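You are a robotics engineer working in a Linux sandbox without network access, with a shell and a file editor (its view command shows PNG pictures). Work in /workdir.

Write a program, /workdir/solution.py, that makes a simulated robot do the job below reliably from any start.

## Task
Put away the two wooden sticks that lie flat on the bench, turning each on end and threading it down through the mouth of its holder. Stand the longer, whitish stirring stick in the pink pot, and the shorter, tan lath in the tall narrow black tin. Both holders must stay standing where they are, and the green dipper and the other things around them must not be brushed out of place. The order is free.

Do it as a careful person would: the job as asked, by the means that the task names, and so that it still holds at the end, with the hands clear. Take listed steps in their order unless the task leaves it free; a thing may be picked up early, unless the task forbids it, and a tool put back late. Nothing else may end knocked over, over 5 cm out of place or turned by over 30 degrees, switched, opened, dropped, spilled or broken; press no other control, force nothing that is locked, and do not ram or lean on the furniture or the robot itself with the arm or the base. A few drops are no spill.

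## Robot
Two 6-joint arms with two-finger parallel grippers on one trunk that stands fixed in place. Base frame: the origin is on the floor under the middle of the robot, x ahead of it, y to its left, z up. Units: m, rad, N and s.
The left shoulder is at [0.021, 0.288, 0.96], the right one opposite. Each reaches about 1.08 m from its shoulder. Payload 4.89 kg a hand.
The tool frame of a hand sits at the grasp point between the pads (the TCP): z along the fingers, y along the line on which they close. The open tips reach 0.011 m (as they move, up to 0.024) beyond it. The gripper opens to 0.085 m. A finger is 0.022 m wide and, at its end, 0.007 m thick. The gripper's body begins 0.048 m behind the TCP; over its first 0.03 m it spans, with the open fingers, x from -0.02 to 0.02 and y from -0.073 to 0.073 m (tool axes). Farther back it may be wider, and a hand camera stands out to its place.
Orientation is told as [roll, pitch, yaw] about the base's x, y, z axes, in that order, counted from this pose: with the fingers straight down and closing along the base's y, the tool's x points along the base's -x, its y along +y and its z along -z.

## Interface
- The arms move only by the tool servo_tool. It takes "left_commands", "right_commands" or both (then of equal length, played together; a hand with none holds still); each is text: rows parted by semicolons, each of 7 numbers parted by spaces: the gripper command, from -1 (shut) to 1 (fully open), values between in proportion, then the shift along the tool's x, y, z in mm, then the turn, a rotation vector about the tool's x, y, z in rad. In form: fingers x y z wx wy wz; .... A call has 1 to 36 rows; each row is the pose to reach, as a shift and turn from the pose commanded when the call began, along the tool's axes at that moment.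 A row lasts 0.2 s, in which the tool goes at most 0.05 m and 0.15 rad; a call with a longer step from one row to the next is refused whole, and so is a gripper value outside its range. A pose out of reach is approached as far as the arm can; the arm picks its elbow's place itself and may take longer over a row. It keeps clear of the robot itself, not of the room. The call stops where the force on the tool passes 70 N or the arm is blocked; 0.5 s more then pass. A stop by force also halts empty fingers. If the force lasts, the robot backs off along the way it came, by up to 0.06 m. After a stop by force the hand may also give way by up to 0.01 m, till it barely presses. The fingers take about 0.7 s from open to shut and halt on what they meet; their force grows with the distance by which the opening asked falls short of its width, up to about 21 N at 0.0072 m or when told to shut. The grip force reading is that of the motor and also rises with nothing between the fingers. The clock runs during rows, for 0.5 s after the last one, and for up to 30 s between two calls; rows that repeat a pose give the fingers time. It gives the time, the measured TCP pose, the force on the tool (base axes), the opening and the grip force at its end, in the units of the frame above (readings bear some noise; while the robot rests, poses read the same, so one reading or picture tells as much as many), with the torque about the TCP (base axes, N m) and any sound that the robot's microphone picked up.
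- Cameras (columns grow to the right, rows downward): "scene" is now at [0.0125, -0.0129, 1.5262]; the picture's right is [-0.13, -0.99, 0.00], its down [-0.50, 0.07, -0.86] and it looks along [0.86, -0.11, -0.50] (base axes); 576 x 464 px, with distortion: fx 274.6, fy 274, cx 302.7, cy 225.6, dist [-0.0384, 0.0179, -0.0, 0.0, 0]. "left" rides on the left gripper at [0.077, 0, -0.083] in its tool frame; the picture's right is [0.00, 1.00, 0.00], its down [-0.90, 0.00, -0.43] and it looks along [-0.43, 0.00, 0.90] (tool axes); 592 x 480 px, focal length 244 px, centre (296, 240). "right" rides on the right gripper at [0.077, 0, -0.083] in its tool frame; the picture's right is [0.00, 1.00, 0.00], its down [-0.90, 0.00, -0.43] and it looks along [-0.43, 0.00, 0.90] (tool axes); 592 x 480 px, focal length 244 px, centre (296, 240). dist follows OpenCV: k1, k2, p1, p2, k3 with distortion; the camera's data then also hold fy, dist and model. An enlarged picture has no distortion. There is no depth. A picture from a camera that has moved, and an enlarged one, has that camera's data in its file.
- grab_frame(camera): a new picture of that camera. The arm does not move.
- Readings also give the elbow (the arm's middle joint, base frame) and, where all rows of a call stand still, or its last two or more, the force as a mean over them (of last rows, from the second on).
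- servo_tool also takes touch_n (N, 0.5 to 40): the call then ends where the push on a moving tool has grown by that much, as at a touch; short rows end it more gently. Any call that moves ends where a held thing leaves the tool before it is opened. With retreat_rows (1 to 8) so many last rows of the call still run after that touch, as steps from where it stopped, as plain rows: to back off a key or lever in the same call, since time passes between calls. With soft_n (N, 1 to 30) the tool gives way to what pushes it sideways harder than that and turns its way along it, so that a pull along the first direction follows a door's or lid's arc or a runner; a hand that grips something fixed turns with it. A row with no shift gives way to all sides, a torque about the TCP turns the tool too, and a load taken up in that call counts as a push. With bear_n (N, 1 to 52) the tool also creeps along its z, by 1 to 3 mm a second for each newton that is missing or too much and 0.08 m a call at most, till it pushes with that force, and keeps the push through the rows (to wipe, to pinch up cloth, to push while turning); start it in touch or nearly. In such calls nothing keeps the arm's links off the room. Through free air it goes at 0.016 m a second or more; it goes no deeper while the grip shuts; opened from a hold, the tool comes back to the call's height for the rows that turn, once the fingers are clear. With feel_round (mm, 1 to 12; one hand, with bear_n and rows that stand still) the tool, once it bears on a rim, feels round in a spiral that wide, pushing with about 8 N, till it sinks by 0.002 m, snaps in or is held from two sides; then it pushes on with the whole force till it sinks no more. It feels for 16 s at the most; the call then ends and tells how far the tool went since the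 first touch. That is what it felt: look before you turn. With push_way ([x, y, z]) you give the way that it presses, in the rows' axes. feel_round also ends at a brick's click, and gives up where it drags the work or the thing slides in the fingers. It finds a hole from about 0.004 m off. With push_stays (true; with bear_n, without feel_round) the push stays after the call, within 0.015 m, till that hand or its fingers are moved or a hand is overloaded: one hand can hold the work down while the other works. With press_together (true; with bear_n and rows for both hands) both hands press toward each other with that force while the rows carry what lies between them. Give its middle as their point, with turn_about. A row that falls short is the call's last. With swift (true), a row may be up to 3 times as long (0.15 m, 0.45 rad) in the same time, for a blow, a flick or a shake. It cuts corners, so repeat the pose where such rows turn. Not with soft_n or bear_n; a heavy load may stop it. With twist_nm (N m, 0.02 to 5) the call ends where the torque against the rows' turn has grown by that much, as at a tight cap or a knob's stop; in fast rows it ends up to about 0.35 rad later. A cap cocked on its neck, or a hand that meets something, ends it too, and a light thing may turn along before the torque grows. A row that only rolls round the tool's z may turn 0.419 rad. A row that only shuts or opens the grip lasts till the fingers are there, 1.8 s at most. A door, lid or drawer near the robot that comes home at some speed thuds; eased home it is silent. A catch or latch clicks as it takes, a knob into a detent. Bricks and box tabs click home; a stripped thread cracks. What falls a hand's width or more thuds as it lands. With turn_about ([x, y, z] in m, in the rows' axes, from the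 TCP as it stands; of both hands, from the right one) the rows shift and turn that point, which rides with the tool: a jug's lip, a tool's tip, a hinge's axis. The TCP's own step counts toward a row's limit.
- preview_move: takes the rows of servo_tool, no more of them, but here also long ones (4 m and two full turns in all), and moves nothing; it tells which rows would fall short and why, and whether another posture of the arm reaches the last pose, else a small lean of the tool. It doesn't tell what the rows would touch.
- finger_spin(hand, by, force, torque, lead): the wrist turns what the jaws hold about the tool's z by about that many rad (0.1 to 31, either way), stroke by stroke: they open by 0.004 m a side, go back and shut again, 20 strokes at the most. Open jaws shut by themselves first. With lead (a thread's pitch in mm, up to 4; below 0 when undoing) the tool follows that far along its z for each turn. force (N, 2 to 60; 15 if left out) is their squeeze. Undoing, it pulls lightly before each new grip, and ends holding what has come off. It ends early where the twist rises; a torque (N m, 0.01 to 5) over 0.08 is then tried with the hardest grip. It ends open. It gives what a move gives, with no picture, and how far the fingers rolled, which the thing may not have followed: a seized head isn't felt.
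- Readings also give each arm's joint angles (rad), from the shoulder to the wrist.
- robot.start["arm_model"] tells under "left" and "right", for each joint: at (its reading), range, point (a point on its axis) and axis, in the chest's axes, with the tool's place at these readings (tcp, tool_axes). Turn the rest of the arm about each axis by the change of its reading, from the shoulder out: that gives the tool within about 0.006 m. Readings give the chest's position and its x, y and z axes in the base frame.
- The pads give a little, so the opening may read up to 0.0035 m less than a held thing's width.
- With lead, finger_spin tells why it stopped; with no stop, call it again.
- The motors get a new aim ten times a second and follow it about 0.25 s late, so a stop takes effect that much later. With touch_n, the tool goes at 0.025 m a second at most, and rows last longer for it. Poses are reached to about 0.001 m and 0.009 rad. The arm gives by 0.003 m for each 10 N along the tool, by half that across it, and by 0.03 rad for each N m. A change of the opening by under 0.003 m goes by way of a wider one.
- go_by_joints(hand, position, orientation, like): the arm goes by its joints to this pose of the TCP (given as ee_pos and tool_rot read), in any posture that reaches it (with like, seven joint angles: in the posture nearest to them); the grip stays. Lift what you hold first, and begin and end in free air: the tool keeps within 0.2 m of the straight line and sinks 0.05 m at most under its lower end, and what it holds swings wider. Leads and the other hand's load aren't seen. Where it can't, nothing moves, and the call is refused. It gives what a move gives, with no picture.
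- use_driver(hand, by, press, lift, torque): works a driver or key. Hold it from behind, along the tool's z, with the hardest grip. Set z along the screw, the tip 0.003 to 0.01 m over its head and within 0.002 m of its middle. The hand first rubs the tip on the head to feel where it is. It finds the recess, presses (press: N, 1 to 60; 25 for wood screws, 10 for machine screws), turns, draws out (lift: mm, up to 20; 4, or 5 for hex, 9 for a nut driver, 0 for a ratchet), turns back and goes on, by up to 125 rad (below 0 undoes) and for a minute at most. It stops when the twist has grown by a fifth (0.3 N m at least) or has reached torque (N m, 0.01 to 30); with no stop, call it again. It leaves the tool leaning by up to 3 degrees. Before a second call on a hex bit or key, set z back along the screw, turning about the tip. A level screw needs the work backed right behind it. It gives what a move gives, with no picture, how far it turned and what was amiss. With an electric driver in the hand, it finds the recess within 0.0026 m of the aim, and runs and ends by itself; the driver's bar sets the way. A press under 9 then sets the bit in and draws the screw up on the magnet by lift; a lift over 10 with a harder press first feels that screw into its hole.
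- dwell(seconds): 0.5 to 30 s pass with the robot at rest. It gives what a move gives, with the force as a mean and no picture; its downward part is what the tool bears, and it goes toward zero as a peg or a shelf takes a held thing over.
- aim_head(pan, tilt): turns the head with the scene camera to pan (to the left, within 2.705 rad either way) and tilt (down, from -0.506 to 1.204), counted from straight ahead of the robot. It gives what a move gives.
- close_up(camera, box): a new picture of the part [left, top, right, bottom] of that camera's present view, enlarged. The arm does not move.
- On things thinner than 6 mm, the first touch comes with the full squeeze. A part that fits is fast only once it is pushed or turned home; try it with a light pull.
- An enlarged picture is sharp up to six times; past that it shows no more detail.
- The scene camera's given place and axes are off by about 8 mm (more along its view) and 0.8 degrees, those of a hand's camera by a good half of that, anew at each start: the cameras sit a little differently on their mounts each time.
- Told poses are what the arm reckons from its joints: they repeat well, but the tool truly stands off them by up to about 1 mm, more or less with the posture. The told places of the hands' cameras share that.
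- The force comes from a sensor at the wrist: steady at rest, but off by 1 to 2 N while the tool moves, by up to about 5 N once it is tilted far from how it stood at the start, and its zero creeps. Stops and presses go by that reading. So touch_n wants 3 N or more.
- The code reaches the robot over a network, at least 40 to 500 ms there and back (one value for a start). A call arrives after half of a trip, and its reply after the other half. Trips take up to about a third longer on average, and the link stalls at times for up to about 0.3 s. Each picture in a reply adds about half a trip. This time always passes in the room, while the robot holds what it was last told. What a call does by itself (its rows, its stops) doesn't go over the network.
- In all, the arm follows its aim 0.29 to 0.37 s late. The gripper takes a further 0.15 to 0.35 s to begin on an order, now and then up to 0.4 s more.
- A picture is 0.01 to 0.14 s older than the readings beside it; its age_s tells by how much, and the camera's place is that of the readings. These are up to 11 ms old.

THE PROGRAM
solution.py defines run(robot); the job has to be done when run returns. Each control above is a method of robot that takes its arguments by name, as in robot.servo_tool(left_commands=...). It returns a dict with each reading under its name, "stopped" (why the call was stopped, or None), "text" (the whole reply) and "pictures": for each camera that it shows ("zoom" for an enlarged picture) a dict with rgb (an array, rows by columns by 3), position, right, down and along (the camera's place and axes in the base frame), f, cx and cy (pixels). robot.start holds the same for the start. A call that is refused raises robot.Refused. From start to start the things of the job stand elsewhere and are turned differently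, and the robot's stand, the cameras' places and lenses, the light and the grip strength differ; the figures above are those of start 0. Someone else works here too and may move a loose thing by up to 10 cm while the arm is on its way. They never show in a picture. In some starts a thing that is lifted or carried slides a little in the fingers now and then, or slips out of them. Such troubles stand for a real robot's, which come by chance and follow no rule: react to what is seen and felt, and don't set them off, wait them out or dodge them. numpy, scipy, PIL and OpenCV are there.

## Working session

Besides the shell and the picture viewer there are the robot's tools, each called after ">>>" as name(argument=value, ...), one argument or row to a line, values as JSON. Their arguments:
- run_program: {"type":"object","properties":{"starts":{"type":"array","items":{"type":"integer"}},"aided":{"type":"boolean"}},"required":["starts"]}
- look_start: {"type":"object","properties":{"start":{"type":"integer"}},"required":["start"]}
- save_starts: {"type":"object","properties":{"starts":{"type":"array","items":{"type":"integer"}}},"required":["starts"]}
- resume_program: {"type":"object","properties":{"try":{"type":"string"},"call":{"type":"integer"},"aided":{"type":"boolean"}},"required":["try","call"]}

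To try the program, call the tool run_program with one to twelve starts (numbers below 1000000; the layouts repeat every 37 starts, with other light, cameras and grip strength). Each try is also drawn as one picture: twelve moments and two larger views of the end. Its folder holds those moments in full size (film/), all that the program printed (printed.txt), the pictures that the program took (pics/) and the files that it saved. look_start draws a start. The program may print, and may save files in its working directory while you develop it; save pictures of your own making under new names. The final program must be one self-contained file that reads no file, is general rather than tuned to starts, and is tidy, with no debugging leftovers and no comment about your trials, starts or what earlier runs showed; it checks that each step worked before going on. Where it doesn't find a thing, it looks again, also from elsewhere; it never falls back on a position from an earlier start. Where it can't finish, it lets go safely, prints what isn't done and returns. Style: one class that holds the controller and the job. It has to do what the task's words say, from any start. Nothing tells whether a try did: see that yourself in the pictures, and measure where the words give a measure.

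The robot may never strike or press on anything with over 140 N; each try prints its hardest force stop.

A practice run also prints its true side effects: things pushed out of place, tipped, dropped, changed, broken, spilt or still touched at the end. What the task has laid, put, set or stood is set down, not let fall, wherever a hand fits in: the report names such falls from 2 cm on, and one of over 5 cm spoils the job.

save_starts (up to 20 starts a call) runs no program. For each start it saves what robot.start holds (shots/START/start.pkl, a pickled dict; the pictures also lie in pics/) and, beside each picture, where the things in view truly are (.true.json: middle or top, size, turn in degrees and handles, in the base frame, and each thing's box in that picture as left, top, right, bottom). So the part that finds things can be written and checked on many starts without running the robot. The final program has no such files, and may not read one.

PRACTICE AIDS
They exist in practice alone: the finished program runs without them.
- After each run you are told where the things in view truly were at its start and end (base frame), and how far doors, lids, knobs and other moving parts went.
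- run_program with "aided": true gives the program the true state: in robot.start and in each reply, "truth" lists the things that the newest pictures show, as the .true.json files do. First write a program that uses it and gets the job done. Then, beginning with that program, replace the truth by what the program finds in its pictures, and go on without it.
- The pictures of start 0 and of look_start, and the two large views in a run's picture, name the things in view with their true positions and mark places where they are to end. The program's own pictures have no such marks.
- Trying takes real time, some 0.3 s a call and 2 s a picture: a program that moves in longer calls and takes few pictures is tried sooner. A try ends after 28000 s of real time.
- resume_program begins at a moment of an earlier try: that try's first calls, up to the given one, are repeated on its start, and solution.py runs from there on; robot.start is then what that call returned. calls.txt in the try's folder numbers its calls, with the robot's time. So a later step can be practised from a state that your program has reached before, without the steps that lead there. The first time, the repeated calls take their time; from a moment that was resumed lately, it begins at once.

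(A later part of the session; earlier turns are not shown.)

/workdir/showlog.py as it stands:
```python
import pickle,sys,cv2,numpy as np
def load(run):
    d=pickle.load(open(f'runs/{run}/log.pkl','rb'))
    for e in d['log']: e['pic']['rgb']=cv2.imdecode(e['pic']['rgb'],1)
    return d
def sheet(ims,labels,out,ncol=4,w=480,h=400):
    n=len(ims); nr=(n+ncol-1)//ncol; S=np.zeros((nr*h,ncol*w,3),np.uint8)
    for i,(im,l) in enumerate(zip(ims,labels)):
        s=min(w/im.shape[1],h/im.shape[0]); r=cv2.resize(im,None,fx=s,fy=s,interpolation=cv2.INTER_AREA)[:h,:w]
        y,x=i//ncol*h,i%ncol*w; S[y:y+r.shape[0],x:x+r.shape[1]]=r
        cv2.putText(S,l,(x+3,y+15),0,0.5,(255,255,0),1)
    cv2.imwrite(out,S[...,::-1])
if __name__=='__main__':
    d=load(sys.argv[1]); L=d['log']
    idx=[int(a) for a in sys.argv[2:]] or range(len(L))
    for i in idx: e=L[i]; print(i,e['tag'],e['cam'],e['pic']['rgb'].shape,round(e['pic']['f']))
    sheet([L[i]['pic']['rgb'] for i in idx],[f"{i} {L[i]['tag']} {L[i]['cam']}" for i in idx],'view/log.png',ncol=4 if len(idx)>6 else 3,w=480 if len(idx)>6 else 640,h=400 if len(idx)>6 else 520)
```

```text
truly, at the end (base frame, m): stirring stick middle [0.759, 0.167, 0.97], turned 5.0 degrees; wooden lath middle [0.771, -0.019, 0.954], turned -20.0 degrees; dark tin top [0.774, -0.021, 0.854], turned 152.0 degrees; green dipper middle [0.952, -0.028, 1.014], turned 122.0 degrees; grey rag middle [0.949, -0.214, 1.017], turned -120.0 degrees; ladle middle [0.731, 0.431, 0.973], turned 99.0 degrees; pink pot middle [0.782, 0.169, 0.925], turned 119.0 degrees; tall tin middle [0.774, -0.021, 0.935], turned 152.0 degrees
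0001] tilt 4 yaw -81.0 z [0.889, 0.907] None
hover 70.6 w 0.0199 centre err (tool) [-0.0003 -0.0002  0.0083] tilt 95 yaw -18.0 z [1.049, 1.25] None
in 75.3 w 0.0199 centre err (tool) [ 0.0005 -0.0002  0.0076] tilt 95 yaw -18.0 z [1.0, 1.201] None
low 82.1 w 0.0199 centre err (tool) [0.0004 0.0002 0.0083] tilt 95 yaw -18.0 z [0.868, 1.069] None
floor 84.9 w 0.0199 centre err (tool) [0.0004 0.0002 0.0081] tilt 95 yaw -19.0 z [0.854, 1.055] stopped in row 10 (right hand): the force on the tool changed by as much as was asked; the commanded pose now lies on the row's line, as far along as the tool got
 floor at [0.     0.0005 0.0007]
open 86.6 w 0.0499 centre err (tool) [0.0003 0.0001 0.0049] tilt 97 yaw -20.0 z [0.854, 1.054] None
grasp stirring stick right [ 0.07  0.    1.   -0.    0.  ] 0.026
 down None [-4.75546411e-04 -9.00901966e-05  6.52737361e-05]
shut 113.9 w 0.0261 centre err (tool) [ 0.0006  0.0002 -0.0005] tilt 0 yaw 43.0 z [0.85, 0.867] None
lift 116.2 w 0.0 centre err (tool) [-0.0008 -0.004   0.0404] tilt 0 yaw 43.0 z [0.85, 0.867] stopped in row 5 (right hand): the held thing left the tool; the commanded pose is now the measured one
SETBACK empty
grasp stirring stick right [ 0.07  0.    1.   -0.    0.  ] 0.026
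 down None [ 2.44535891e-05 -2.90090197e-04  2.65273736e-04]
shut 146.1 w 0.0261 centre err (tool) [ 0.0003 -0.0002 -0.0005] tilt 0 yaw 43.0 z [0.85, 0.867] None
lift 148.0 w 0.0261 centre err (tool) [ 0.0005 -0.      0.0004] tilt 0 yaw 43.0 z [0.889, 0.907] None
hover 161.0 w 0.0261 centre err (tool) [0.     0.     0.0075] tilt 96 yaw 10.0 z [1.03, 1.28] None
in 165.9 w 0.0261 centre err (tool) [-0.     -0.0003  0.007 ] tilt 96 yaw 6.0 z [0.98, 1.231] None
low 171.8 w 0.0261 centre err (tool) [ 0.0002 -0.0002  0.007 ] tilt 96 yaw 10.0 z [0.867, 1.117] None
floor 174.7 w 0.0261 centre err (tool) [ 0.0001 -0.0001  0.0075] tilt 96 yaw 10.0 z [0.854, 1.104] stopped in row 11 (right hand): the force on the tool changed by as much as was asked; the commanded pose now lies on the row's line, as far along as the tool got
 floor at [-0.0002  0.0002  0.001 ]
open 176.3 w 0.0566 centre err (tool) [ 0.009   0.0016 -0.0135] tilt 116 yaw 5.0 z [0.854, 1.086] None
END {'name': 'wooden lath', 'centre': [0.771, -0.019, 0.954], 'size': [0.2, 0.02, 0.016], 'yaw': -20.0, 'tilt': 97, 'foot_top_z': [0.854, 1.054]}
END {'name': 'stirring stick', 'centre': [0.759, 0.167, 0.97], 'size': [0.25, 0.026, 0.017], 'yaw': 5.0, 'tilt': 116, 'foot_top_z': [0.854, 1.086]}

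start 190: the program ran to its end; ended at 181 s after 97 calls; force stops 0; side effects: none; picture: runs/008_start190/film.png
truly, at the start (base frame, m): stirring stick middle [0.757, -0.228, 0.858], turned 103.0 degrees; wooden lath middle [0.813, -0.465, 0.858], turned -30.0 degrees; dark tin top [0.75, 0.033, 0.854], turned -68.0 degrees; green dipper middle [0.952, -0.028, 1.014], turned 122.0 degrees; pink pot middle [0.75, 0.198, 0.925], turned -163.0 degrees; tall tin middle [0.75, 0.033, 0.935], turned -68.0 degrees; grey rag middle [0.949, -0.214, 1.017], turned -120.0 degrees; ladle middle [0.731, 0.431, 0.973], turned 99.0 degrees; round wooden lid middle [1.0, -0.12, 0.986], turned -90.0 degrees; slurry basin middle [0.783, 0.497, 0.959], turned -90.0 degrees
truly, at the end (base frame, m): stirring stick middle [0.756, 0.199, 0.979], turned -166.0 degrees; pink pot top [0.75, 0.198, 0.854], turned -163.0 degrees; wooden lath middle [0.746, 0.031, 0.954], turned 30.0 degrees; dark tin top [0.75, 0.033, 0.854], turned -68.0 degrees; green dipper middle [0.952, -0.028, 1.014], turned 122.0 degrees; grey rag middle [0.949, -0.214, 1.017], turned -120.0 degrees; ladle middle [0.731, 0.431, 0.973], turned 99.0 degrees; pink pot middle [0.75, 0.198, 0.925], turned -163.0 degrees
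 (tool) [-0.001   0.0001  0.0007] tilt 0 yaw -30.0 z [0.85, 0.866] None
lift 68.0 w 0.02 centre err (tool) [-0.0009 -0.0001  0.0006] tilt 0 yaw -30.0 z [0.89, 0.906] None
hover 78.3 w 0.02 centre err (tool) [ 0.0038 -0.0001  0.0089] tilt 95 yaw 30.0 z [1.044, 1.245] None
in 83.0 w 0.02 centre err (tool) [ 0.0037 -0.0001  0.0091] tilt 95 yaw 34.0 z [0.994, 1.195] None
low 89.7 w 0.02 centre err (tool) [0.0034 0.0009 0.0086] tilt 95 yaw 30.0 z [0.863, 1.063] None
floor 92.0 w 0.02 centre err (tool) [0.004  0.0002 0.0083] tilt 95 yaw 30.0 z [0.854, 1.055] stopped in row 8 (right hand): the force on the tool changed by as much as was asked; the commanded pose now lies on the row's line, as far along as the tool got
 floor at [-0.0004 -0.001   0.006 ]
open 93.5 w 0.0499 centre err (tool) [0.0046 0.0007 0.0054] tilt 97 yaw 30.0 z [0.854, 1.054] None
grasp stirring stick right [ 0.07  0.    1.   -0.    0.  ] 0.026
 down None [-0.00017231 -0.00040965  0.00036527]
shut 114.4 w 0.0259 centre err (tool) [ 0.0004  0.0003 -0.0002] tilt 0 yaw 103.0 z [0.85, 0.867] None
lift 116.1 w 0.0 centre err (tool) [-0.0013 -0.0002  0.04  ] tilt 0 yaw 103.0 z [0.85, 0.867] None
SETBACK empty
grasp stirring stick right [ 0.07  0.    1.   -0.    0.  ] 0.026
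 down None [6.27692011e-04 9.03535632e-05 3.65273736e-04]
shut 138.4 w 0.0259 centre err (tool) [ 0.0007  0.0002 -0.    ] tilt 0 yaw 103.0 z [0.85, 0.867] None
lift 140.1 w 0.0259 centre err (tool) [ 0.0003 -0.0005  0.0003] tilt 0 yaw 103.0 z [0.889, 0.907] None
hover 149.1 w 0.0259 centre err (tool) [0.0019 0.0002 0.0021] tilt 93 yaw 9.0 z [1.028, 1.278] None
in 154.0 w 0.0259 centre err (tool) [0.002  0.0002 0.0028] tilt 92 yaw 2.0 z [0.977, 1.228] None
low 159.9 w 0.0259 centre err (tool) [0.0025 0.0003 0.0023] tilt 93 yaw 10.0 z [0.866, 1.117] None
floor 162.4 w 0.0259 centre err (tool) [0.0025 0.0005 0.0021] tilt 93 yaw 10.0 z [0.854, 1.105] stopped in row 9 (right hand): the force on the tool changed by as much as was asked; the commanded pose now lies on the row's line, as far along as the tool got
 floor at [-1.0e-04 -3.0e-04  3.5e-03]
open 163.8 w 0.056 centre err (tool) [0.0025 0.0006 0.0072] tilt 91 yaw 10.0 z [0.854, 1.104] None
END {'name': 'wooden lath', 'centre': [0.746, 0.031, 0.954], 'size': [0.2, 0.02, 0.016], 'yaw': 30.0, 'tilt': 97, 'foot_top_z': [0.854, 1.054]}
END {'name': 'stirring stick', 'centre': [0.756, 0.199, 0.979], 'size': [0.25, 0.026, 0.017], 'yaw': -166.0, 'tilt': 90, 'foot_top_z': [0.854, 1.104]}

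start 228: the program ran to its end; ended at 127 s after 68 calls; force stops 0; side effects: none; picture: runs/008_start228/film.png
truly, at the start (base frame, m): stirring stick middle [0.751, -0.263, 0.858], turned 139.0 degrees; pink pot top [0.803, 0.129, 0.854], turned 177.0 degrees; wooden lath middle [0.781, -0.531, 0.858], turned 149.0 degrees; dark tin top [0.779, -0.038, 0.854], turned 146.0 degrees; green dipper middle [0.952, -0.078, 1.014], turned 122.0 degrees; pink pot middle [0.803, 0.129, 0.925], turned 177.0 degrees; tall tin middle [0.779, -0.038, 0.935], turned 146.0 degrees; ladle middle [0.731, 0.382, 0.973], turned 99.0 degrees; grey rag middle [0.949, -0.263, 1.017], turned -120.0 degrees
truly, at the end (base frame, m): stirring stick middle [0.804, 0.129, 0.979], turned -177.0 degrees; wooden lath middle [0.78, -0.037, 0.954], turned 57.0 degrees; dark tin top [0.779, -0.038, 0.854], turned 146.0 degrees; green dipper middle [0.952, -0.078, 1.014], turned 122.0 degrees; grey rag middle [0.949, -0.263, 1.017], turned -120.0 degrees; ladle middle [0.731, 0.382, 0.973], turned 99.0 degrees; pink pot middle [0.803, 0.129, 0.925], turned 177.0 degrees
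grasp lath right [ 0.017  0.26  -1.    -0.     0.   ] 0.025
 down None [-0.00014729  0.00024326 -0.00046901]
shut 33.0 w 0.02 centre err (tool) [ 0.0002 -0.0001 -0.0002] tilt 0 yaw 149.0 z [0.85, 0.866] None
lift 34.9 w 0.02 centre err (tool) [ 0.0005  0.0003 -0.0004] tilt 0 yaw 149.0 z [0.891, 0.907] None
hover 45.3 w 0.02 centre err (tool) [ 0.0003 -0.0005 -0.0005] tilt 90 yaw 88.0 z [1.048, 1.249] None
in 49.7 w 0.02 centre err (tool) [ 0.0003  0.0001 -0.0004] tilt 90 yaw 162.0 z [0.999, 1.199] None
low 56.2 w 0.02 centre err (tool) [ 0.0032 -0.0001  0.0005] tilt 90 yaw 179.0 z [0.865, 1.065] None
floor 58.6 w 0.02 centre err (tool) [ 0.0028 -0.      0.0004] tilt 90 yaw -168.0 z [0.854, 1.054] stopped in row 9 (right hand): the force on the tool changed by as much as was asked; the commanded pose now lies on the row's line, as far along as the tool got
 floor at [-0.0002 -0.0002  0.0035]
open 60.1 w 0.0497 centre err (tool) [0.0029 0.     0.0006] tilt 90 yaw 57.0 z [0.854, 1.054] None
grasp stirring stick right [ 0.07  0.   -1.   -0.    0.  ] 0.026
 down None [ 0.00020903  0.00021675 -0.00013473]
shut 84.1 w 0.026 centre err (tool) [-0.      0.0003 -0.0005] tilt 0 yaw 139.0 z [0.85, 0.867] None
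lift 86.1 w 0.026 centre err (tool) [ 0.0001 -0.0001  0.0005] tilt 0 yaw 139.0 z [0.89, 0.907] None
hover 97.8 w 0.026 centre err (tool) [ 0.0004 -0.0002 -0.0003] tilt 90 yaw -5.0 z [1.031, 1.281] None
in 102.0 w 0.026 centre err (tool) [ 0.0004 -0.0001 -0.0002] tilt 90 yaw 154.0 z [0.981, 1.231] None
low 107.7 w 0.026 centre err (tool) [ 0.0006 -0.0004 -0.0004] tilt 90 yaw 151.0 z [0.869, 1.119] None
floor 110.6 w 0.026 centre err (tool) [-0.     -0.0001 -0.0001] tilt 90 yaw -152.0 z [0.854, 1.104] stopped in row 11 (right hand): the force on the tool changed by as much as was asked; the commanded pose now lies on the row's line, as far along as the tool got
 floor at [ 4.e-04 -1.e-04 -6.e-04]
open 112.3 w 0.056 centre err (tool) [ 0.0001 -0.0001 -0.0001] tilt 90 yaw -177.0 z [0.854, 1.104] None
END {'name': 'wooden lath', 'centre': [0.78, -0.037, 0.954], 'size': [0.2, 0.02, 0.016], 'yaw': 57.0, 'tilt': 90, 'foot_top_z': [0.854, 1.054]}
END {'name': 'stirring stick', 'centre': [0.804, 0.129, 0.979], 'size': [0.25, 0.026, 0.017], 'yaw': -177.0, 'tilt': 90, 'foot_top_z': [0.854, 1.104]}

start 266: the program ran to its end; ended at 183 s after 80 calls; force stops 0; side effects: none; picture: runs/008_start266/film.png
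truly, at the start (base frame, m): stirring stick middle [0.796, -0.197, 0.858], turned 89.0 degrees; pink pot top [0.776, 0.172, 0.854], turned -163.0 degrees; wooden lath middle [0.841, -0.41, 0.858], turned 179.0 degrees; dark tin top [0.735, -0.026, 0.854], turned 84.0 degrees; green dipper middle [0.952, -0.028, 1.014], turned 122.0 degrees; tall tin middle [0.735, -0.026, 0.935], turned 84.0 degrees; pink pot middle [0.776, 0.172, 0.925], turned -163.0 degrees; ladle middle [0.731, 0.432, 0.973], turned 99.0 degrees
truly, at the end (base frame, m): stirring stick middle [0.778, 0.172, 0.979], turned -3.0 degrees; wooden lath middle [0.735, -0.025, 0.954], turned 99.0 degrees; dark tin top [0.735, -0.026, 0.854], turned 84.0 degrees; green dipper middle [0.952, -0.028, 1.014], turned 122.0 degrees; grey rag middle [0.949, -0.213, 1.017], turned -120.0 degrees; ladle middle [0.731, 0.432, 0.973], turned 99.0 degrees; tall tin middle [0.735, -0.026, 0.935], turned 84.0 degrees; pink pot middle [0.776, 0.172, 0.925], turned -163.0 degrees
   -0.07   0.   ] 0.025
 down None [0.00022801 0.00053448 0.00017067]
SETBACK moved at at 39.4 [ 0.841 -0.41   0.858] [ 0.771 -0.461  0.858]
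grasp lath right [ 0.017  0.52  -1.    -0.07   0.   ] 0.007
 down None [-1.14779104e-04  2.52098387e-05 -1.26424685e-04]
shut 76.2 w 0.0198 centre err (tool) [ 0.0002 -0.0009 -0.0002] tilt 2 yaw 173.0 z [0.85, 0.867] None
lift 78.4 w 0.0198 centre err (tool) [ 0.0005 -0.0009 -0.0005] tilt 2 yaw 173.0 z [0.89, 0.907] None
hover 92.5 w 0.0198 centre err (tool) [ 0.0001 -0.0011 -0.0006] tilt 90 yaw 2.0 z [1.05, 1.25] None
in 98.5 w 0.0198 centre err (tool) [ 0.0003 -0.0009  0.    ] tilt 90 yaw 167.0 z [1.0, 1.201] None
low 106.2 w 0.0198 centre err (tool) [-0.0002 -0.0011 -0.0001] tilt 90 yaw 164.0 z [0.869, 1.069] None
floor 109.3 w 0.0198 centre err (tool) [-0.0001 -0.0005 -0.0003] tilt 90 yaw -7.0 z [0.854, 1.054] stopped in row 11 (right hand): the force on the tool changed by as much as was asked; the commanded pose now lies on the row's line, as far along as the tool got
 floor at [-5.e-04  4.e-04 -1.e-04]
open 110.9 w 0.0499 centre err (tool) [-0.     -0.0006 -0.0002] tilt 90 yaw 99.0 z [0.854, 1.054] None
grasp stirring stick right [ 0.07  0.    1.   -0.14  0.  ] 0.022
 down None [ 1.13367576e-04 -5.99300427e-05 -6.15058100e-05]
shut 134.3 w 0.0272 centre err (tool) [-0.0002  0.      0.    ] tilt 0 yaw 89.0 z [0.85, 0.867] None
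lift 136.3 w 0.0262 centre err (tool) [ 0.0001 -0.0001  0.0015] tilt 3 yaw 89.0 z [0.887, 0.908] None
hover 147.8 w 0.0262 centre err (tool) [-0.001  -0.0006  0.0019] tilt 91 yaw 31.0 z [1.031, 1.282] None
in 153.9 w 0.0262 centre err (tool) [-0.0005 -0.0004  0.0022] tilt 91 yaw 19.0 z [0.982, 1.232] None
low 160.7 w 0.0262 centre err (tool) [-0.0004 -0.0004  0.0021] tilt 91 yaw -13.0 z [0.869, 1.119] None
floor 163.9 w 0.0262 centre err (tool) [-0.0001 -0.0007  0.0014] tilt 91 yaw 9.0 z [0.854, 1.104] stopped in row 11 (right hand): the force on the tool changed by as much as was asked; the commanded pose now lies on the row's line, as far along as the tool got
 floor at [-0.0002 -0.0008 -0.0004]
open 165.7 w 0.0563 centre err (tool) [-0.0002 -0.0001  0.004 ] tilt 90 yaw -174.0 z [0.854, 1.104] None
END {'name': 'wooden lath', 'centre': [0.735, -0.025, 0.954], 'size': [0.2, 0.02, 0.016], 'yaw': 99.0, 'tilt': 90, 'foot_top_z': [0.854, 1.054]}
END {'name': 'stirring stick', 'centre': [0.778, 0.172, 0.979], 'size': [0.25, 0.026, 0.017], 'yaw': -3.0, 'tilt': 90, 'foot_top_z': [0.854, 1.104]}

start 304: the program ran to its end; ended at 155 s after 79 calls; force stops 0; side effects: none; picture: runs/008_start304/film.png
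truly, at the start (base frame, m): stirring stick middle [0.822, -0.189, 0.858], turned -84.0 degrees; pink pot top [0.758, 0.122, 0.854], turned 40.0 degrees; wooden lath middle [0.899, -0.505, 0.858], turned -6.0 degrees; dark tin top [0.741, 0.003, 0.854], turned 96.0 degrees; green dipper middle [0.952, -0.078, 1.014], turned 122.0 degrees; pink pot middle [0.758, 0.122, 0.925], turned 40.0 degrees; tall tin middle [0.741, 0.003, 0.935], turned 96.0 degrees; ladle middle [0.731, 0.381, 0.973], turned 99.0 degrees; grey rag middle [0.949, -0.264, 1.017], turned -120.0 degrees; slurry basin middle [0.783, 0.447, 0.959], turned -90.0 degrees
truly, at the end (base frame, m): stirring stick middle [0.758, 0.123, 0.979], turned 167.0 degrees; wooden lath middle [0.742, 0.001, 0.954], turned -65.0 degrees; dark tin top [0.741, 0.003, 0.854], turned 96.0 degrees; green dipper middle [0.952, -0.078, 1.014], turned 122.0 degrees; grey rag middle [0.949, -0.264, 1.017], turned -120.0 degrees; ladle middle [0.731, 0.381, 0.973], turned 99.0 degrees; pink pot middle [0.758, 0.122, 0.925], turned 40.0 degrees
 centre err (tool) [-0.0002 -0.0004  0.0008] tilt 90 yaw -71.0 z [1.05, 1.25] None
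in 55.7 w 0.0205 centre err (tool) [-0.0006 -0.0004  0.0006] tilt 90 yaw -50.0 z [1.001, 1.201] None
low 62.4 w 0.0205 centre err (tool) [-0.0009 -0.0003  0.0011] tilt 90 yaw -65.0 z [0.869, 1.069] None
floor 65.3 w 0.0205 centre err (tool) [-0.0004 -0.0005  0.0009] tilt 90 yaw -62.0 z [0.854, 1.054] stopped in row 11 (right hand): the force on the tool changed by as much as was asked; the commanded pose now lies on the row's line, as far along as the tool got
 floor at [-0.0008  0.     -0.0003]
open 66.9 w 0.05 centre err (tool) [-0.0003 -0.0023  0.0001] tilt 90 yaw -65.0 z [0.854, 1.054] None
drag right 0.0 [-0.07458914 -0.00783963  0.        ] [-0.006  1.     0.74   0.   ]
 down stopped in row 7 (right hand): the force on the tool changed by as much as was asked; the commanded pose now lies on the row's line, as far along as the tool got [ 6.74467463e-05 -2.46067085e-04  8.90259062e-03]
 pull None
 expected [ 0.74741086 -0.19683963  0.8585    ] [ 0.10452846 -0.9945219   0.        ] got (array([ 0.759 , -0.196 ,  0.8585]), array([ 0.190809  , -0.98162718,  0.        ]))
grasp stirring stick right [0.07 0.   1.   0.07 0.  ] 0.021
 down None [ 2.92448122e-06 -1.35162113e-04  3.89408531e-04]
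shut 114.0 w 0.026 centre err (tool) [ 0.0001  0.     -0.0001] tilt 3 yaw -79.0 z [0.85, 0.868] None
lift 115.8 w 0.026 centre err (tool) [ 0.     -0.0001 -0.0006] tilt 3 yaw -79.0 z [0.888, 0.907] None
hover 124.7 w 0.026 centre err (tool) [ 0.0006  0.0006 -0.0007] tilt 90 yaw -120.0 z [1.029, 1.279] None
in 129.2 w 0.026 centre err (tool) [ 0.0011  0.001  -0.0011] tilt 90 yaw 158.0 z [0.979, 1.229] None
low 135.0 w 0.026 centre err (tool) [ 0.0005  0.0008 -0.0013] tilt 90 yaw 166.0 z [0.867, 1.117] None
floor 137.7 w 0.026 centre err (tool) [ 0.0006  0.0011 -0.0007] tilt 90 yaw 140.0 z [0.854, 1.104] stopped in row 10 (right hand): the force on the tool changed by as much as was asked; the commanded pose now lies on the row's line, as far along as the tool got
 floor at [-1.e-04 -1.e-04  2.e-03]
open 139.3 w 0.056 centre err (tool) [ 0.0007  0.0011 -0.0008] tilt 90 yaw 167.0 z [0.854, 1.104] None
END {'name': 'wooden lath', 'centre': [0.742, 0.001, 0.954], 'size': [0.2, 0.02, 0.016], 'yaw': -65.0, 'tilt': 90, 'foot_top_z': [0.854, 1.054]}
END {'name': 'stirring stick', 'centre': [0.758, 0.123, 0.979], 'size': [0.25, 0.026, 0.017], 'yaw': 167.0, 'tilt': 90, 'foot_top_z': [0.854, 1.104]}

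start 47: the program ran to its end; ended at 152 s after 79 calls; force stops 0; side effects: none; picture: runs/008_start47/film.png
truly, at the start (base frame, m): stirring stick middle [0.74, -0.258, 0.858], turned 56.0 degrees; wooden lath middle [0.957, -0.55, 0.858], turned 47.0 degrees; dark tin top [0.722, -0.057, 0.854], turned -41.0 degrees; green dipper middle [0.952, -0.078, 1.014], turned 122.0 degrees; pink pot middle [0.75, 0.122, 0.925], turned 39.0 degrees; tall tin middle [0.722, -0.057, 0.935], turned -41.0 degrees; grey rag middle [0.949, -0.264, 1.017], turned -120.0 degrees; ladle middle [0.731, 0.381, 0.973], turned 99.0 degrees; round wooden lid middle [1.0, -0.17, 0.986], turned -90.0 degrees
truly, at the end (base frame, m): stirring stick middle [0.754, 0.122, 0.979], turned 7.0 degrees; wooden lath middle [0.724, -0.057, 0.954], turned -152.0 degrees; dark tin top [0.722, -0.057, 0.854], turned -41.0 degrees; green dipper middle [0.952, -0.078, 1.014], turned 122.0 degrees; grey rag middle [0.949, -0.264, 1.017], turned -120.0 degrees; ladle middle [0.731, 0.381, 0.973], turned 99.0 degrees; pink pot middle [0.75, 0.122, 0.925], turned 39.0 degrees; tall tin middle [0.722, -0.057, 0.935], turned -41.0 degrees
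pull None
 expected [ 0.90074202 -0.49753859  0.858     ] [ 0.99219685 -0.12468122  0.        ] got (array([ 0.883, -0.462,  0.858]), array([0.98162718, 0.190809  , 0.        ]))
grasp lath right [ 0.017  0.26   1.    -0.14   0.   ] 0.02
 down None [-3.81003388e-05 -3.96359084e-04 -5.43215618e-05]
shut 58.8 w 0.0209 centre err (tool) [-0.0002 -0.002   0.0004] tilt 2 yaw 12.0 z [0.85, 0.867] None
lift 60.5 w 0.0209 centre err (tool) [-0.001  -0.0018  0.0005] tilt 2 yaw 12.0 z [0.889, 0.906] None
hover 73.8 w 0.02 centre err (tool) [ 0.0006 -0.0003  0.0028] tilt 90 yaw 22.0 z [1.047, 1.248] None
in 78.2 w 0.02 centre err (tool) [ 0.0002 -0.0001  0.0024] tilt 91 yaw 28.0 z [0.998, 1.198] None
low 84.7 w 0.02 centre err (tool) [ 0.0027 -0.0002  0.0024] tilt 91 yaw 34.0 z [0.863, 1.064] None
floor 86.9 w 0.02 centre err (tool) [ 0.0031 -0.0003  0.0029] tilt 91 yaw 30.0 z [0.854, 1.054] stopped in row 8 (right hand): the force on the tool changed by as much as was asked; the commanded pose now lies on the row's line, as far along as the tool got
 floor at [-0.0007 -0.0003  0.005 ]
open 88.4 w 0.0496 centre err (tool) [0.0027 0.0001 0.0033] tilt 91 yaw 30.0 z [0.854, 1.054] None
grasp stirring stick right [ 0.07  0.    1.   -0.    0.  ] 0.026
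 down None [3.55609691e-04 8.97066491e-04 6.52737361e-05]
shut 111.2 w 0.026 centre err (tool) [-0.0001  0.     -0.0003] tilt 0 yaw 56.0 z [0.85, 0.867] None
lift 112.9 w 0.026 centre err (tool) [-0.0006 -0.0004  0.0001] tilt 0 yaw 56.0 z [0.89, 0.907] None
hover 123.5 w 0.026 centre err (tool) [ 0.0054 -0.0001  0.003 ] tilt 92 yaw 4.0 z [1.026, 1.276] None
in 127.6 w 0.026 centre err (tool) [ 0.0056 -0.      0.003 ] tilt 92 yaw 0.0 z [0.976, 1.226] None
low 133.3 w 0.026 centre err (tool) [0.0053 0.0007 0.0032] tilt 93 yaw 0.0 z [0.864, 1.114] None
floor 135.5 w 0.026 centre err (tool) [0.0057 0.0003 0.0035] tilt 92 yaw 3.0 z [0.854, 1.104] stopped in row 8 (right hand): the force on the tool changed by as much as was asked; the commanded pose now lies on the row's line, as far along as the tool got
 floor at [-0.0004 -0.0002  0.0054]
open 137.0 w 0.056 centre err (tool) [ 0.0055 -0.0005  0.0066] tilt 91 yaw 0.0 z [0.854, 1.104] None
END {'name': 'wooden lath', 'centre': [0.724, -0.057, 0.954], 'size': [0.2, 0.02, 0.016], 'yaw': -152.0, 'tilt': 90, 'foot_top_z': [0.854, 1.054]}
END {'name': 'stirring stick', 'centre': [0.754, 0.122, 0.979], 'size': [0.25, 0.026, 0.017], 'yaw': 7.0, 'tilt': 90, 'foot_top_z': [0.854, 1.104]}

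start 85: the program ran to its end; ended at 140 s after 77 calls; force stops 0; side effects: none; picture: runs/008_start85/film.png
truly, at the start (base frame, m): stirring stick middle [0.74, -0.16, 0.858], turned -90.0 degrees; pink pot top [0.733, 0.197, 0.854], turned 171.0 degrees; wooden lath middle [0.747, -0.393, 0.858], turned -50.0 degrees; dark tin top [0.769, 0.018, 0.854], turned 159.0 degrees; green dipper middle [0.952, -0.028, 1.014], turned 122.0 degrees; pink pot middle [0.733, 0.197, 0.925], turned 171.0 degrees; tall tin middle [0.769, 0.018, 0.935], turned 159.0 degrees
truly, at the end (base frame, m): stirring stick middle [0.737, 0.197, 0.979], turned 18.0 degrees; pink pot top [0.733, 0.197, 0.854], turned 171.0 degrees; wooden lath middle [0.774, 0.017, 0.954], turned 162.0 degrees; dark tin top [0.769, 0.018, 0.854], turned 159.0 degrees; green dipper middle [0.952, -0.028, 1.014], turned 122.0 degrees; grey rag middle [0.949, -0.214, 1.017], turned -120.0 degrees; pink pot middle [0.733, 0.197, 0.925], turned 171.0 degrees; ladle middle [0.731, 0.431, 0.973], turned 99.0 degrees
asp lath right [ 0.017  0.     1.    -0.     0.   ] 0.024
 down None [-0.00014863  0.00041831  0.00086101]
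SETBACK moved at at 28.2 [ 0.747 -0.393  0.858] [ 0.82  -0.417  0.858]
grasp lath right [ 0.017  0.     1.    -0.     0.   ] 0.026
 down None [-0.00016641 -0.00010311  0.00056101]
shut 52.4 w 0.0201 centre err (tool) [0.0001 0.0002 0.0007] tilt 0 yaw -51.0 z [0.85, 0.866] None
lift 54.1 w 0.0201 centre err (tool) [ 0.0007 -0.0002  0.0006] tilt 0 yaw -51.0 z [0.889, 0.905] None
hover 65.6 w 0.0201 centre err (tool) [0.0035 0.0005 0.0041] tilt 92 yaw -19.0 z [1.047, 1.247] None
in 69.8 w 0.0201 centre err (tool) [0.0037 0.0003 0.0042] tilt 93 yaw -28.0 z [0.997, 1.198] None
low 76.1 w 0.0201 centre err (tool) [0.0032 0.0002 0.004 ] tilt 93 yaw -18.0 z [0.866, 1.066] None
floor 78.5 w 0.0201 centre err (tool) [0.0035 0.0006 0.0046] tilt 93 yaw -18.0 z [0.854, 1.055] stopped in row 9 (right hand): the force on the tool changed by as much as was asked; the commanded pose now lies on the row's line, as far along as the tool got
 floor at [-1.0e-04  4.0e-04  2.9e-03]
open 79.9 w 0.05 centre err (tool) [ 0.0035 -0.0003  0.0082] tilt 90 yaw -20.0 z [0.854, 1.054] None
grasp stirring stick right [ 0.07  0.    1.   -0.    0.  ] 0.021
 down None [ 0.00000000e+00 -1.00000000e-04  6.52737361e-05]
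shut 101.1 w 0.0258 centre err (tool) [-0.      0.0001  0.0006] tilt 0 yaw -90.0 z [0.85, 0.867] None
lift 102.8 w 0.0258 centre err (tool) [ 0.0005 -0.      0.0036] tilt 3 yaw -90.0 z [0.88, 0.91] None
hover 111.5 w 0.0258 centre err (tool) [0.0006 0.0002 0.0034] tilt 93 yaw 4.0 z [1.029, 1.279] None
in 115.8 w 0.0258 centre err (tool) [ 0.0016 -0.0001  0.0034] tilt 93 yaw 3.0 z [0.977, 1.228] None
low 121.3 w 0.0258 centre err (tool) [0.0019 0.0003 0.0033] tilt 93 yaw 3.0 z [0.866, 1.116] None
floor 123.6 w 0.0258 centre err (tool) [0.0021 0.0005 0.0023] tilt 92 yaw 8.0 z [0.854, 1.104] stopped in row 9 (right hand): the force on the tool changed by as much as was asked; the commanded pose now lies on the row's line, as far along as the tool got
 floor at [-0.0005 -0.0003  0.0036]
open 125.1 w 0.0561 centre err (tool) [ 0.0019 -0.0003  0.0023] tilt 93 yaw 10.0 z [0.854, 1.104] None
END {'name': 'wooden lath', 'centre': [0.774, 0.017, 0.954], 'size': [0.2, 0.02, 0.016], 'yaw': 162.0, 'tilt': 90, 'foot_top_z': [0.854, 1.054]}
END {'name': 'stirring stick', 'centre': [0.737, 0.197, 0.979], 'size': [0.25, 0.026, 0.017], 'yaw': 18.0, 'tilt': 90, 'foot_top_z': [0.854, 1.104]}

start 123: the program ran to its end; ended at 132 s after 66 calls; force stops 0; side effects: none; picture: runs/008_start123/film.png
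truly, at the start (base frame, m): stirring stick middle [0.771, -0.202, 0.858], turned -50.0 degrees; pink pot top [0.73, 0.172, 0.854], turned -66.0 degrees; wooden lath middle [0.829, -0.473, 0.858], turned -146.0 degrees; dark tin top [0.737, 0.041, 0.854], turned 111.0 degrees; green dipper middle [0.952, -0.028, 1.014], turned 122.0 degrees; tall tin middle [0.737, 0.041, 0.935], turned 111.0 degrees; pink pot middle [0.73, 0.172, 0.925], turned -66.0 degrees
truly, at the end (base frame, m): stirring stick middle [0.73, 0.173, 0.979], turned -25.0 degrees; wooden lath middle [0.738, 0.041, 0.954], turned -20.0 degrees; dark tin top [0.737, 0.041, 0.854], turned 111.0 degrees; green dipper middle [0.952, -0.028, 1.014], turned 122.0 degrees; grey rag middle [0.949, -0.214, 1.017], turned -120.0 degrees; ladle middle [0.731, 0.431, 0.973], turned 99.0 degrees; pink pot middle [0.73, 0.172, 0.925], turned -66.0 degrees
grasp lath right [0.017 0.    1.    0.14  0.   ] 0.016
 down None [-0.00052814  0.00069336  0.00065583]
shut 32.4 w 0.0206 centre err (tool) [0.0007 0.     0.0008] tilt 0 yaw -146.0 z [0.85, 0.866] None
lift 34.2 w 0.0206 centre err (tool) [0.     0.0004 0.0007] tilt 1 yaw -146.0 z [0.888, 0.904] None
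hover 44.7 w 0.0199 centre err (tool) [ 0.0005 -0.0006  0.0022] tilt 91 yaw -35.0 z [1.049, 1.249] None
in 50.2 w 0.0199 centre err (tool) [ 0.0014 -0.0003  0.0024] tilt 91 yaw -31.0 z [0.998, 1.199] None
low 57.3 w 0.0199 centre err (tool) [ 0.0009 -0.0006  0.0021] tilt 91 yaw 2.0 z [0.868, 1.068] None
floor 60.0 w 0.0199 centre err (tool) [ 0.0008 -0.0008  0.0019] tilt 91 yaw -29.0 z [0.854, 1.054] stopped in row 9 (right hand): the force on the tool changed by as much as was asked; the commanded pose now lies on the row's line, as far along as the tool got
 floor at [0.0004 0.0001 0.0013]
open 61.6 w 0.05 centre err (tool) [ 0.0009 -0.0002  0.0038] tilt 90 yaw 161.0 z [0.854, 1.054] None
grasp stirring stick right [ 0.07  0.    1.   -0.    0.  ] 0.026
 down None [-2.46681467e-04  6.75556285e-05  3.65273736e-04]
shut 87.2 w 0.0259 centre err (tool) [ 0.0002 -0.0002  0.0002] tilt 0 yaw -50.0 z [0.85, 0.867] None
lift 89.1 w 0.0259 centre err (tool) [ 0.0005 -0.0002 -0.    ] tilt 0 yaw -50.0 z [0.889, 0.906] None
hover 100.5 w 0.0259 centre err (tool) [ 0.0033 -0.0006  0.001 ] tilt 90 yaw -74.0 z [1.027, 1.277] None
in 105.9 w 0.0259 centre err (tool) [ 0.0032 -0.001   0.0014] tilt 91 yaw 5.0 z [0.978, 1.228] None
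low 112.2 w 0.0259 centre err (tool) [ 0.0024 -0.0006  0.0014] tilt 90 yaw 41.0 z [0.865, 1.116] None
floor 114.7 w 0.0259 centre err (tool) [ 0.0029 -0.      0.0019] tilt 90 yaw 43.0 z [0.854, 1.104] stopped in row 9 (right hand): the force on the tool changed by as much as was asked; the commanded pose now lies on the row's line, as far along as the tool got
 floor at [-0.001  -0.0002  0.0036]
open 116.4 w 0.056 centre err (tool) [0.0029 0.     0.0019] tilt 90 yaw -25.0 z [0.854, 1.104] None
END {'name': 'wooden lath', 'centre': [0.738, 0.041, 0.954], 'size': [0.2, 0.02, 0.016], 'yaw': -20.0, 'tilt': 90, 'foot_top_z': [0.854, 1.054]}
END {'name': 'stirring stick', 'centre': [0.73, 0.173, 0.979], 'size': [0.25, 0.026, 0.017], 'yaw': -25.0, 'tilt': 90, 'foot_top_z': [0.854, 1.104]}

start 161: the program ran to its end; ended at 157 s after 78 calls; force stops 0; side effects: none; picture: runs/008_start161/film.png
truly, at the start (base frame, m): stirring stick middle [0.704, -0.18, 0.858], turned -98.0 degrees; wooden lath middle [0.843, -0.478, 0.858], turned 169.0 degrees; dark tin top [0.708, 0.094, 0.854], turned 93.0 degrees; green dipper middle [0.952, -0.028, 1.014], turned 122.0 degrees; tall tin middle [0.708, 0.094, 0.935], turned 93.0 degrees; pink pot middle [0.768, 0.201, 0.925], turned 0.0 degrees; ladle middle [0.731, 0.431, 0.973], turned 99.0 degrees; slurry basin middle [0.783, 0.497, 0.959], turned -90.0 degrees
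truly, at the end (base frame, m): stirring stick middle [0.769, 0.2, 0.979], turned -179.0 degrees; wooden lath middle [0.709, 0.095, 0.954], turned 49.0 degrees; dark tin top [0.708, 0.094, 0.854], turned 93.0 degrees; green dipper middle [0.952, -0.028, 1.014], turned 122.0 degrees; grey rag middle [0.949, -0.214, 1.017], turned -120.0 degrees; ladle middle [0.731, 0.431, 0.973], turned 99.0 degrees; pink pot middle [0.768, 0.201, 0.925], turned 0.0 degrees; tall tin middle [0.708, 0.094, 0.935], turned 93.0 degrees
ull None
 expected [ 0.85731067 -0.40437796  0.858     ] [-0.98162718  0.190809    0.        ] got (array([ 0.855, -0.409,  0.858]), array([-0.99026807,  0.1391731 ,  0.        ]))
grasp lath right [ 0.017  0.26  -1.    -0.     0.12 ] 0.02
 down None [-0.00044978  0.00074542  0.00033099]
shut 59.9 w 0.02 centre err (tool) [ 0.0007 -0.0008  0.    ] tilt 0 yaw 179.0 z [0.85, 0.866] None
lift 61.9 w 0.02 centre err (tool) [ 0.0003  0.0001 -0.0008] tilt 0 yaw 179.0 z [0.889, 0.906] None
hover 76.9 w 0.02 centre err (tool) [ 0.0005 -0.0005 -0.0007] tilt 90 yaw 135.0 z [1.05, 1.25] None
in 81.6 w 0.02 centre err (tool) [ 0.0003  0.0003 -0.0001] tilt 90 yaw 70.0 z [1.001, 1.201] None
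low 88.4 w 0.02 centre err (tool) [0.     0.     0.0001] tilt 90 yaw 157.0 z [0.869, 1.069] None
floor 91.3 w 0.02 centre err (tool) [ 0.0002 -0.0006  0.    ] tilt 90 yaw 179.0 z [0.854, 1.054] stopped in row 11 (right hand): the force on the tool changed by as much as was asked; the commanded pose now lies on the row's line, as far along as the tool got
 floor at [ 2.e-04  3.e-04 -1.e-04]
open 92.9 w 0.05 centre err (tool) [ 0.0002 -0.0007  0.    ] tilt 90 yaw 49.0 z [0.854, 1.054] None
grasp stirring stick right [ 0.07  0.    1.   -0.    0.  ] 0.026
 down None [-0.00025452  0.00033526 -0.00053473]
shut 115.3 w 0.0259 centre err (tool) [ 0.0001 -0.0003 -0.0009] tilt 0 yaw -98.0 z [0.85, 0.867] None
lift 117.3 w 0.0259 centre err (tool) [-0.0001 -0.0008 -0.0002] tilt 0 yaw -98.0 z [0.89, 0.908] None
hover 125.8 w 0.0259 centre err (tool) [-0.0001 -0.0005 -0.0002] tilt 90 yaw -89.0 z [1.031, 1.281] None
in 130.8 w 0.0259 centre err (tool) [-0.0001 -0.0005 -0.0002] tilt 90 yaw -4.0 z [0.981, 1.231] None
low 136.7 w 0.0259 centre err (tool) [ 0.0001 -0.001  -0.0006] tilt 90 yaw 2.0 z [0.869, 1.119] None
floor 139.6 w 0.0259 centre err (tool) [ 0.0001 -0.0005 -0.0004] tilt 90 yaw -44.0 z [0.854, 1.104] stopped in row 11 (right hand): the force on the tool changed by as much as was asked; the commanded pose now lies on the row's line, as far along as the tool got
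 floor at [-1.e-04  0.e+00  1.e-04]
open 141.2 w 0.056 centre err (tool) [ 0.0001 -0.0014  0.0006] tilt 90 yaw -179.0 z [0.854, 1.104] None
END {'name': 'wooden lath', 'centre': [0.709, 0.095, 0.954], 'size': [0.2, 0.02, 0.016], 'yaw': 49.0, 'tilt': 90, 'foot_top_z': [0.854, 1.054]}
END {'name': 'stirring stick', 'centre': [0.769, 0.2, 0.979], 'size': [0.25, 0.026, 0.017], 'yaw': -179.0, 'tilt': 90, 'foot_top_z': [0.854, 1.104]}
```

```bash
cd /workdir && cat > sl.py <<'E'
import sys,glob
from showlog import *
pat,tag,cam=sys.argv[1:4]; ims=[];lab=[]
for r in sorted(glob.glob('runs/'+pat)):
    d=load(r[5:])
    for i,e in enumerate(d['log']):
        if e['tag'].startswith(tag) and e['cam'] in cam.split(','): ims.append(e['pic']['rgb']); lab.append(f"{r[14:]} {i} {e['tag'][:10]} {e['cam']}"); 
        if len(sys.argv)>4 and ims and lab[-1].startswith(r[14:]+' '): break
sheet(ims,lab,'view/log.png',ncol=4,w=480,h=390)
E
python3 sl.py '008*' hover:lath left 1
```

```text
(no output)
```

View /workdir/view/log.png

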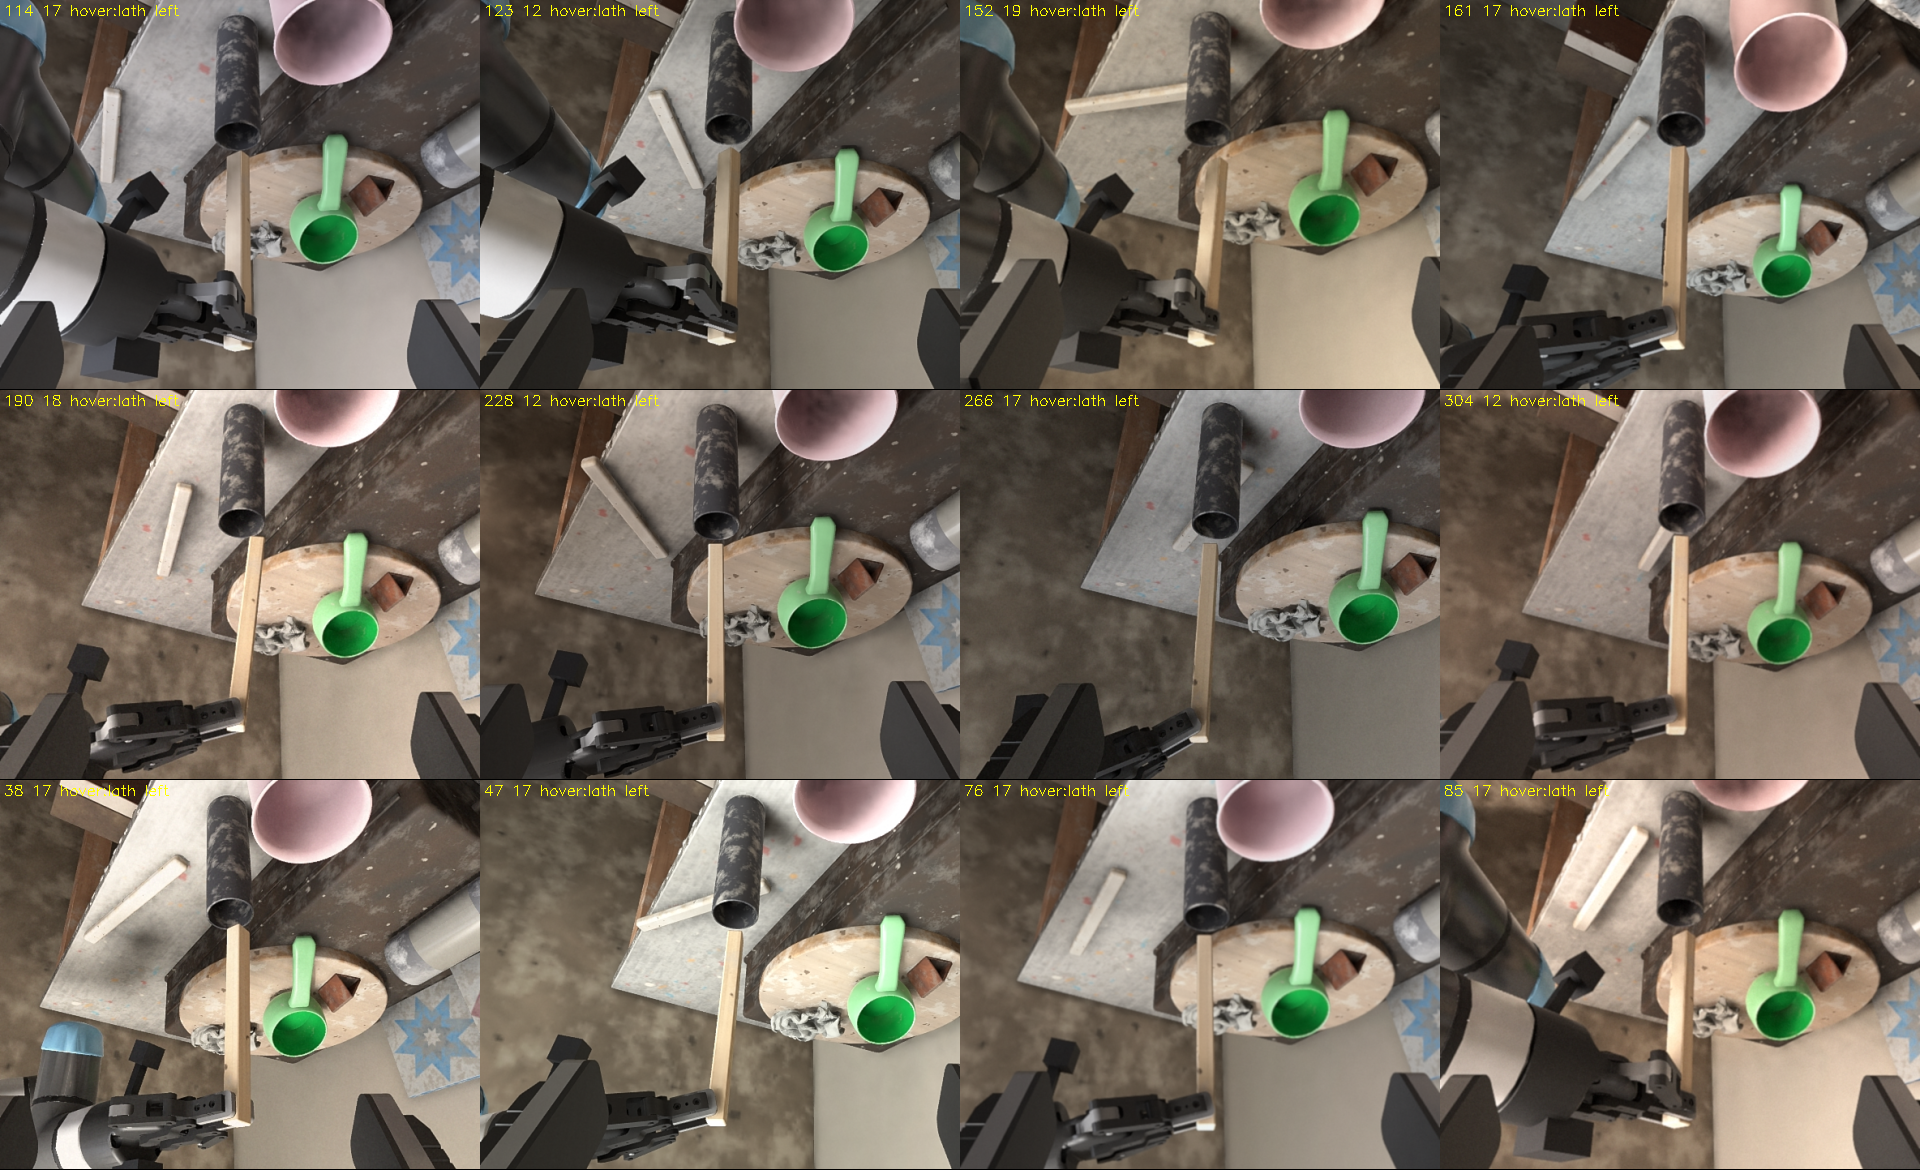

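```bash
cd /workdir && python3 sl.py '008*' hover:lath scene 1 && cp view/log.png view/a.png && python3 sl.py '008*' survey right 1 && cp view/log.png view/b.png
```

```text
(no output)
```

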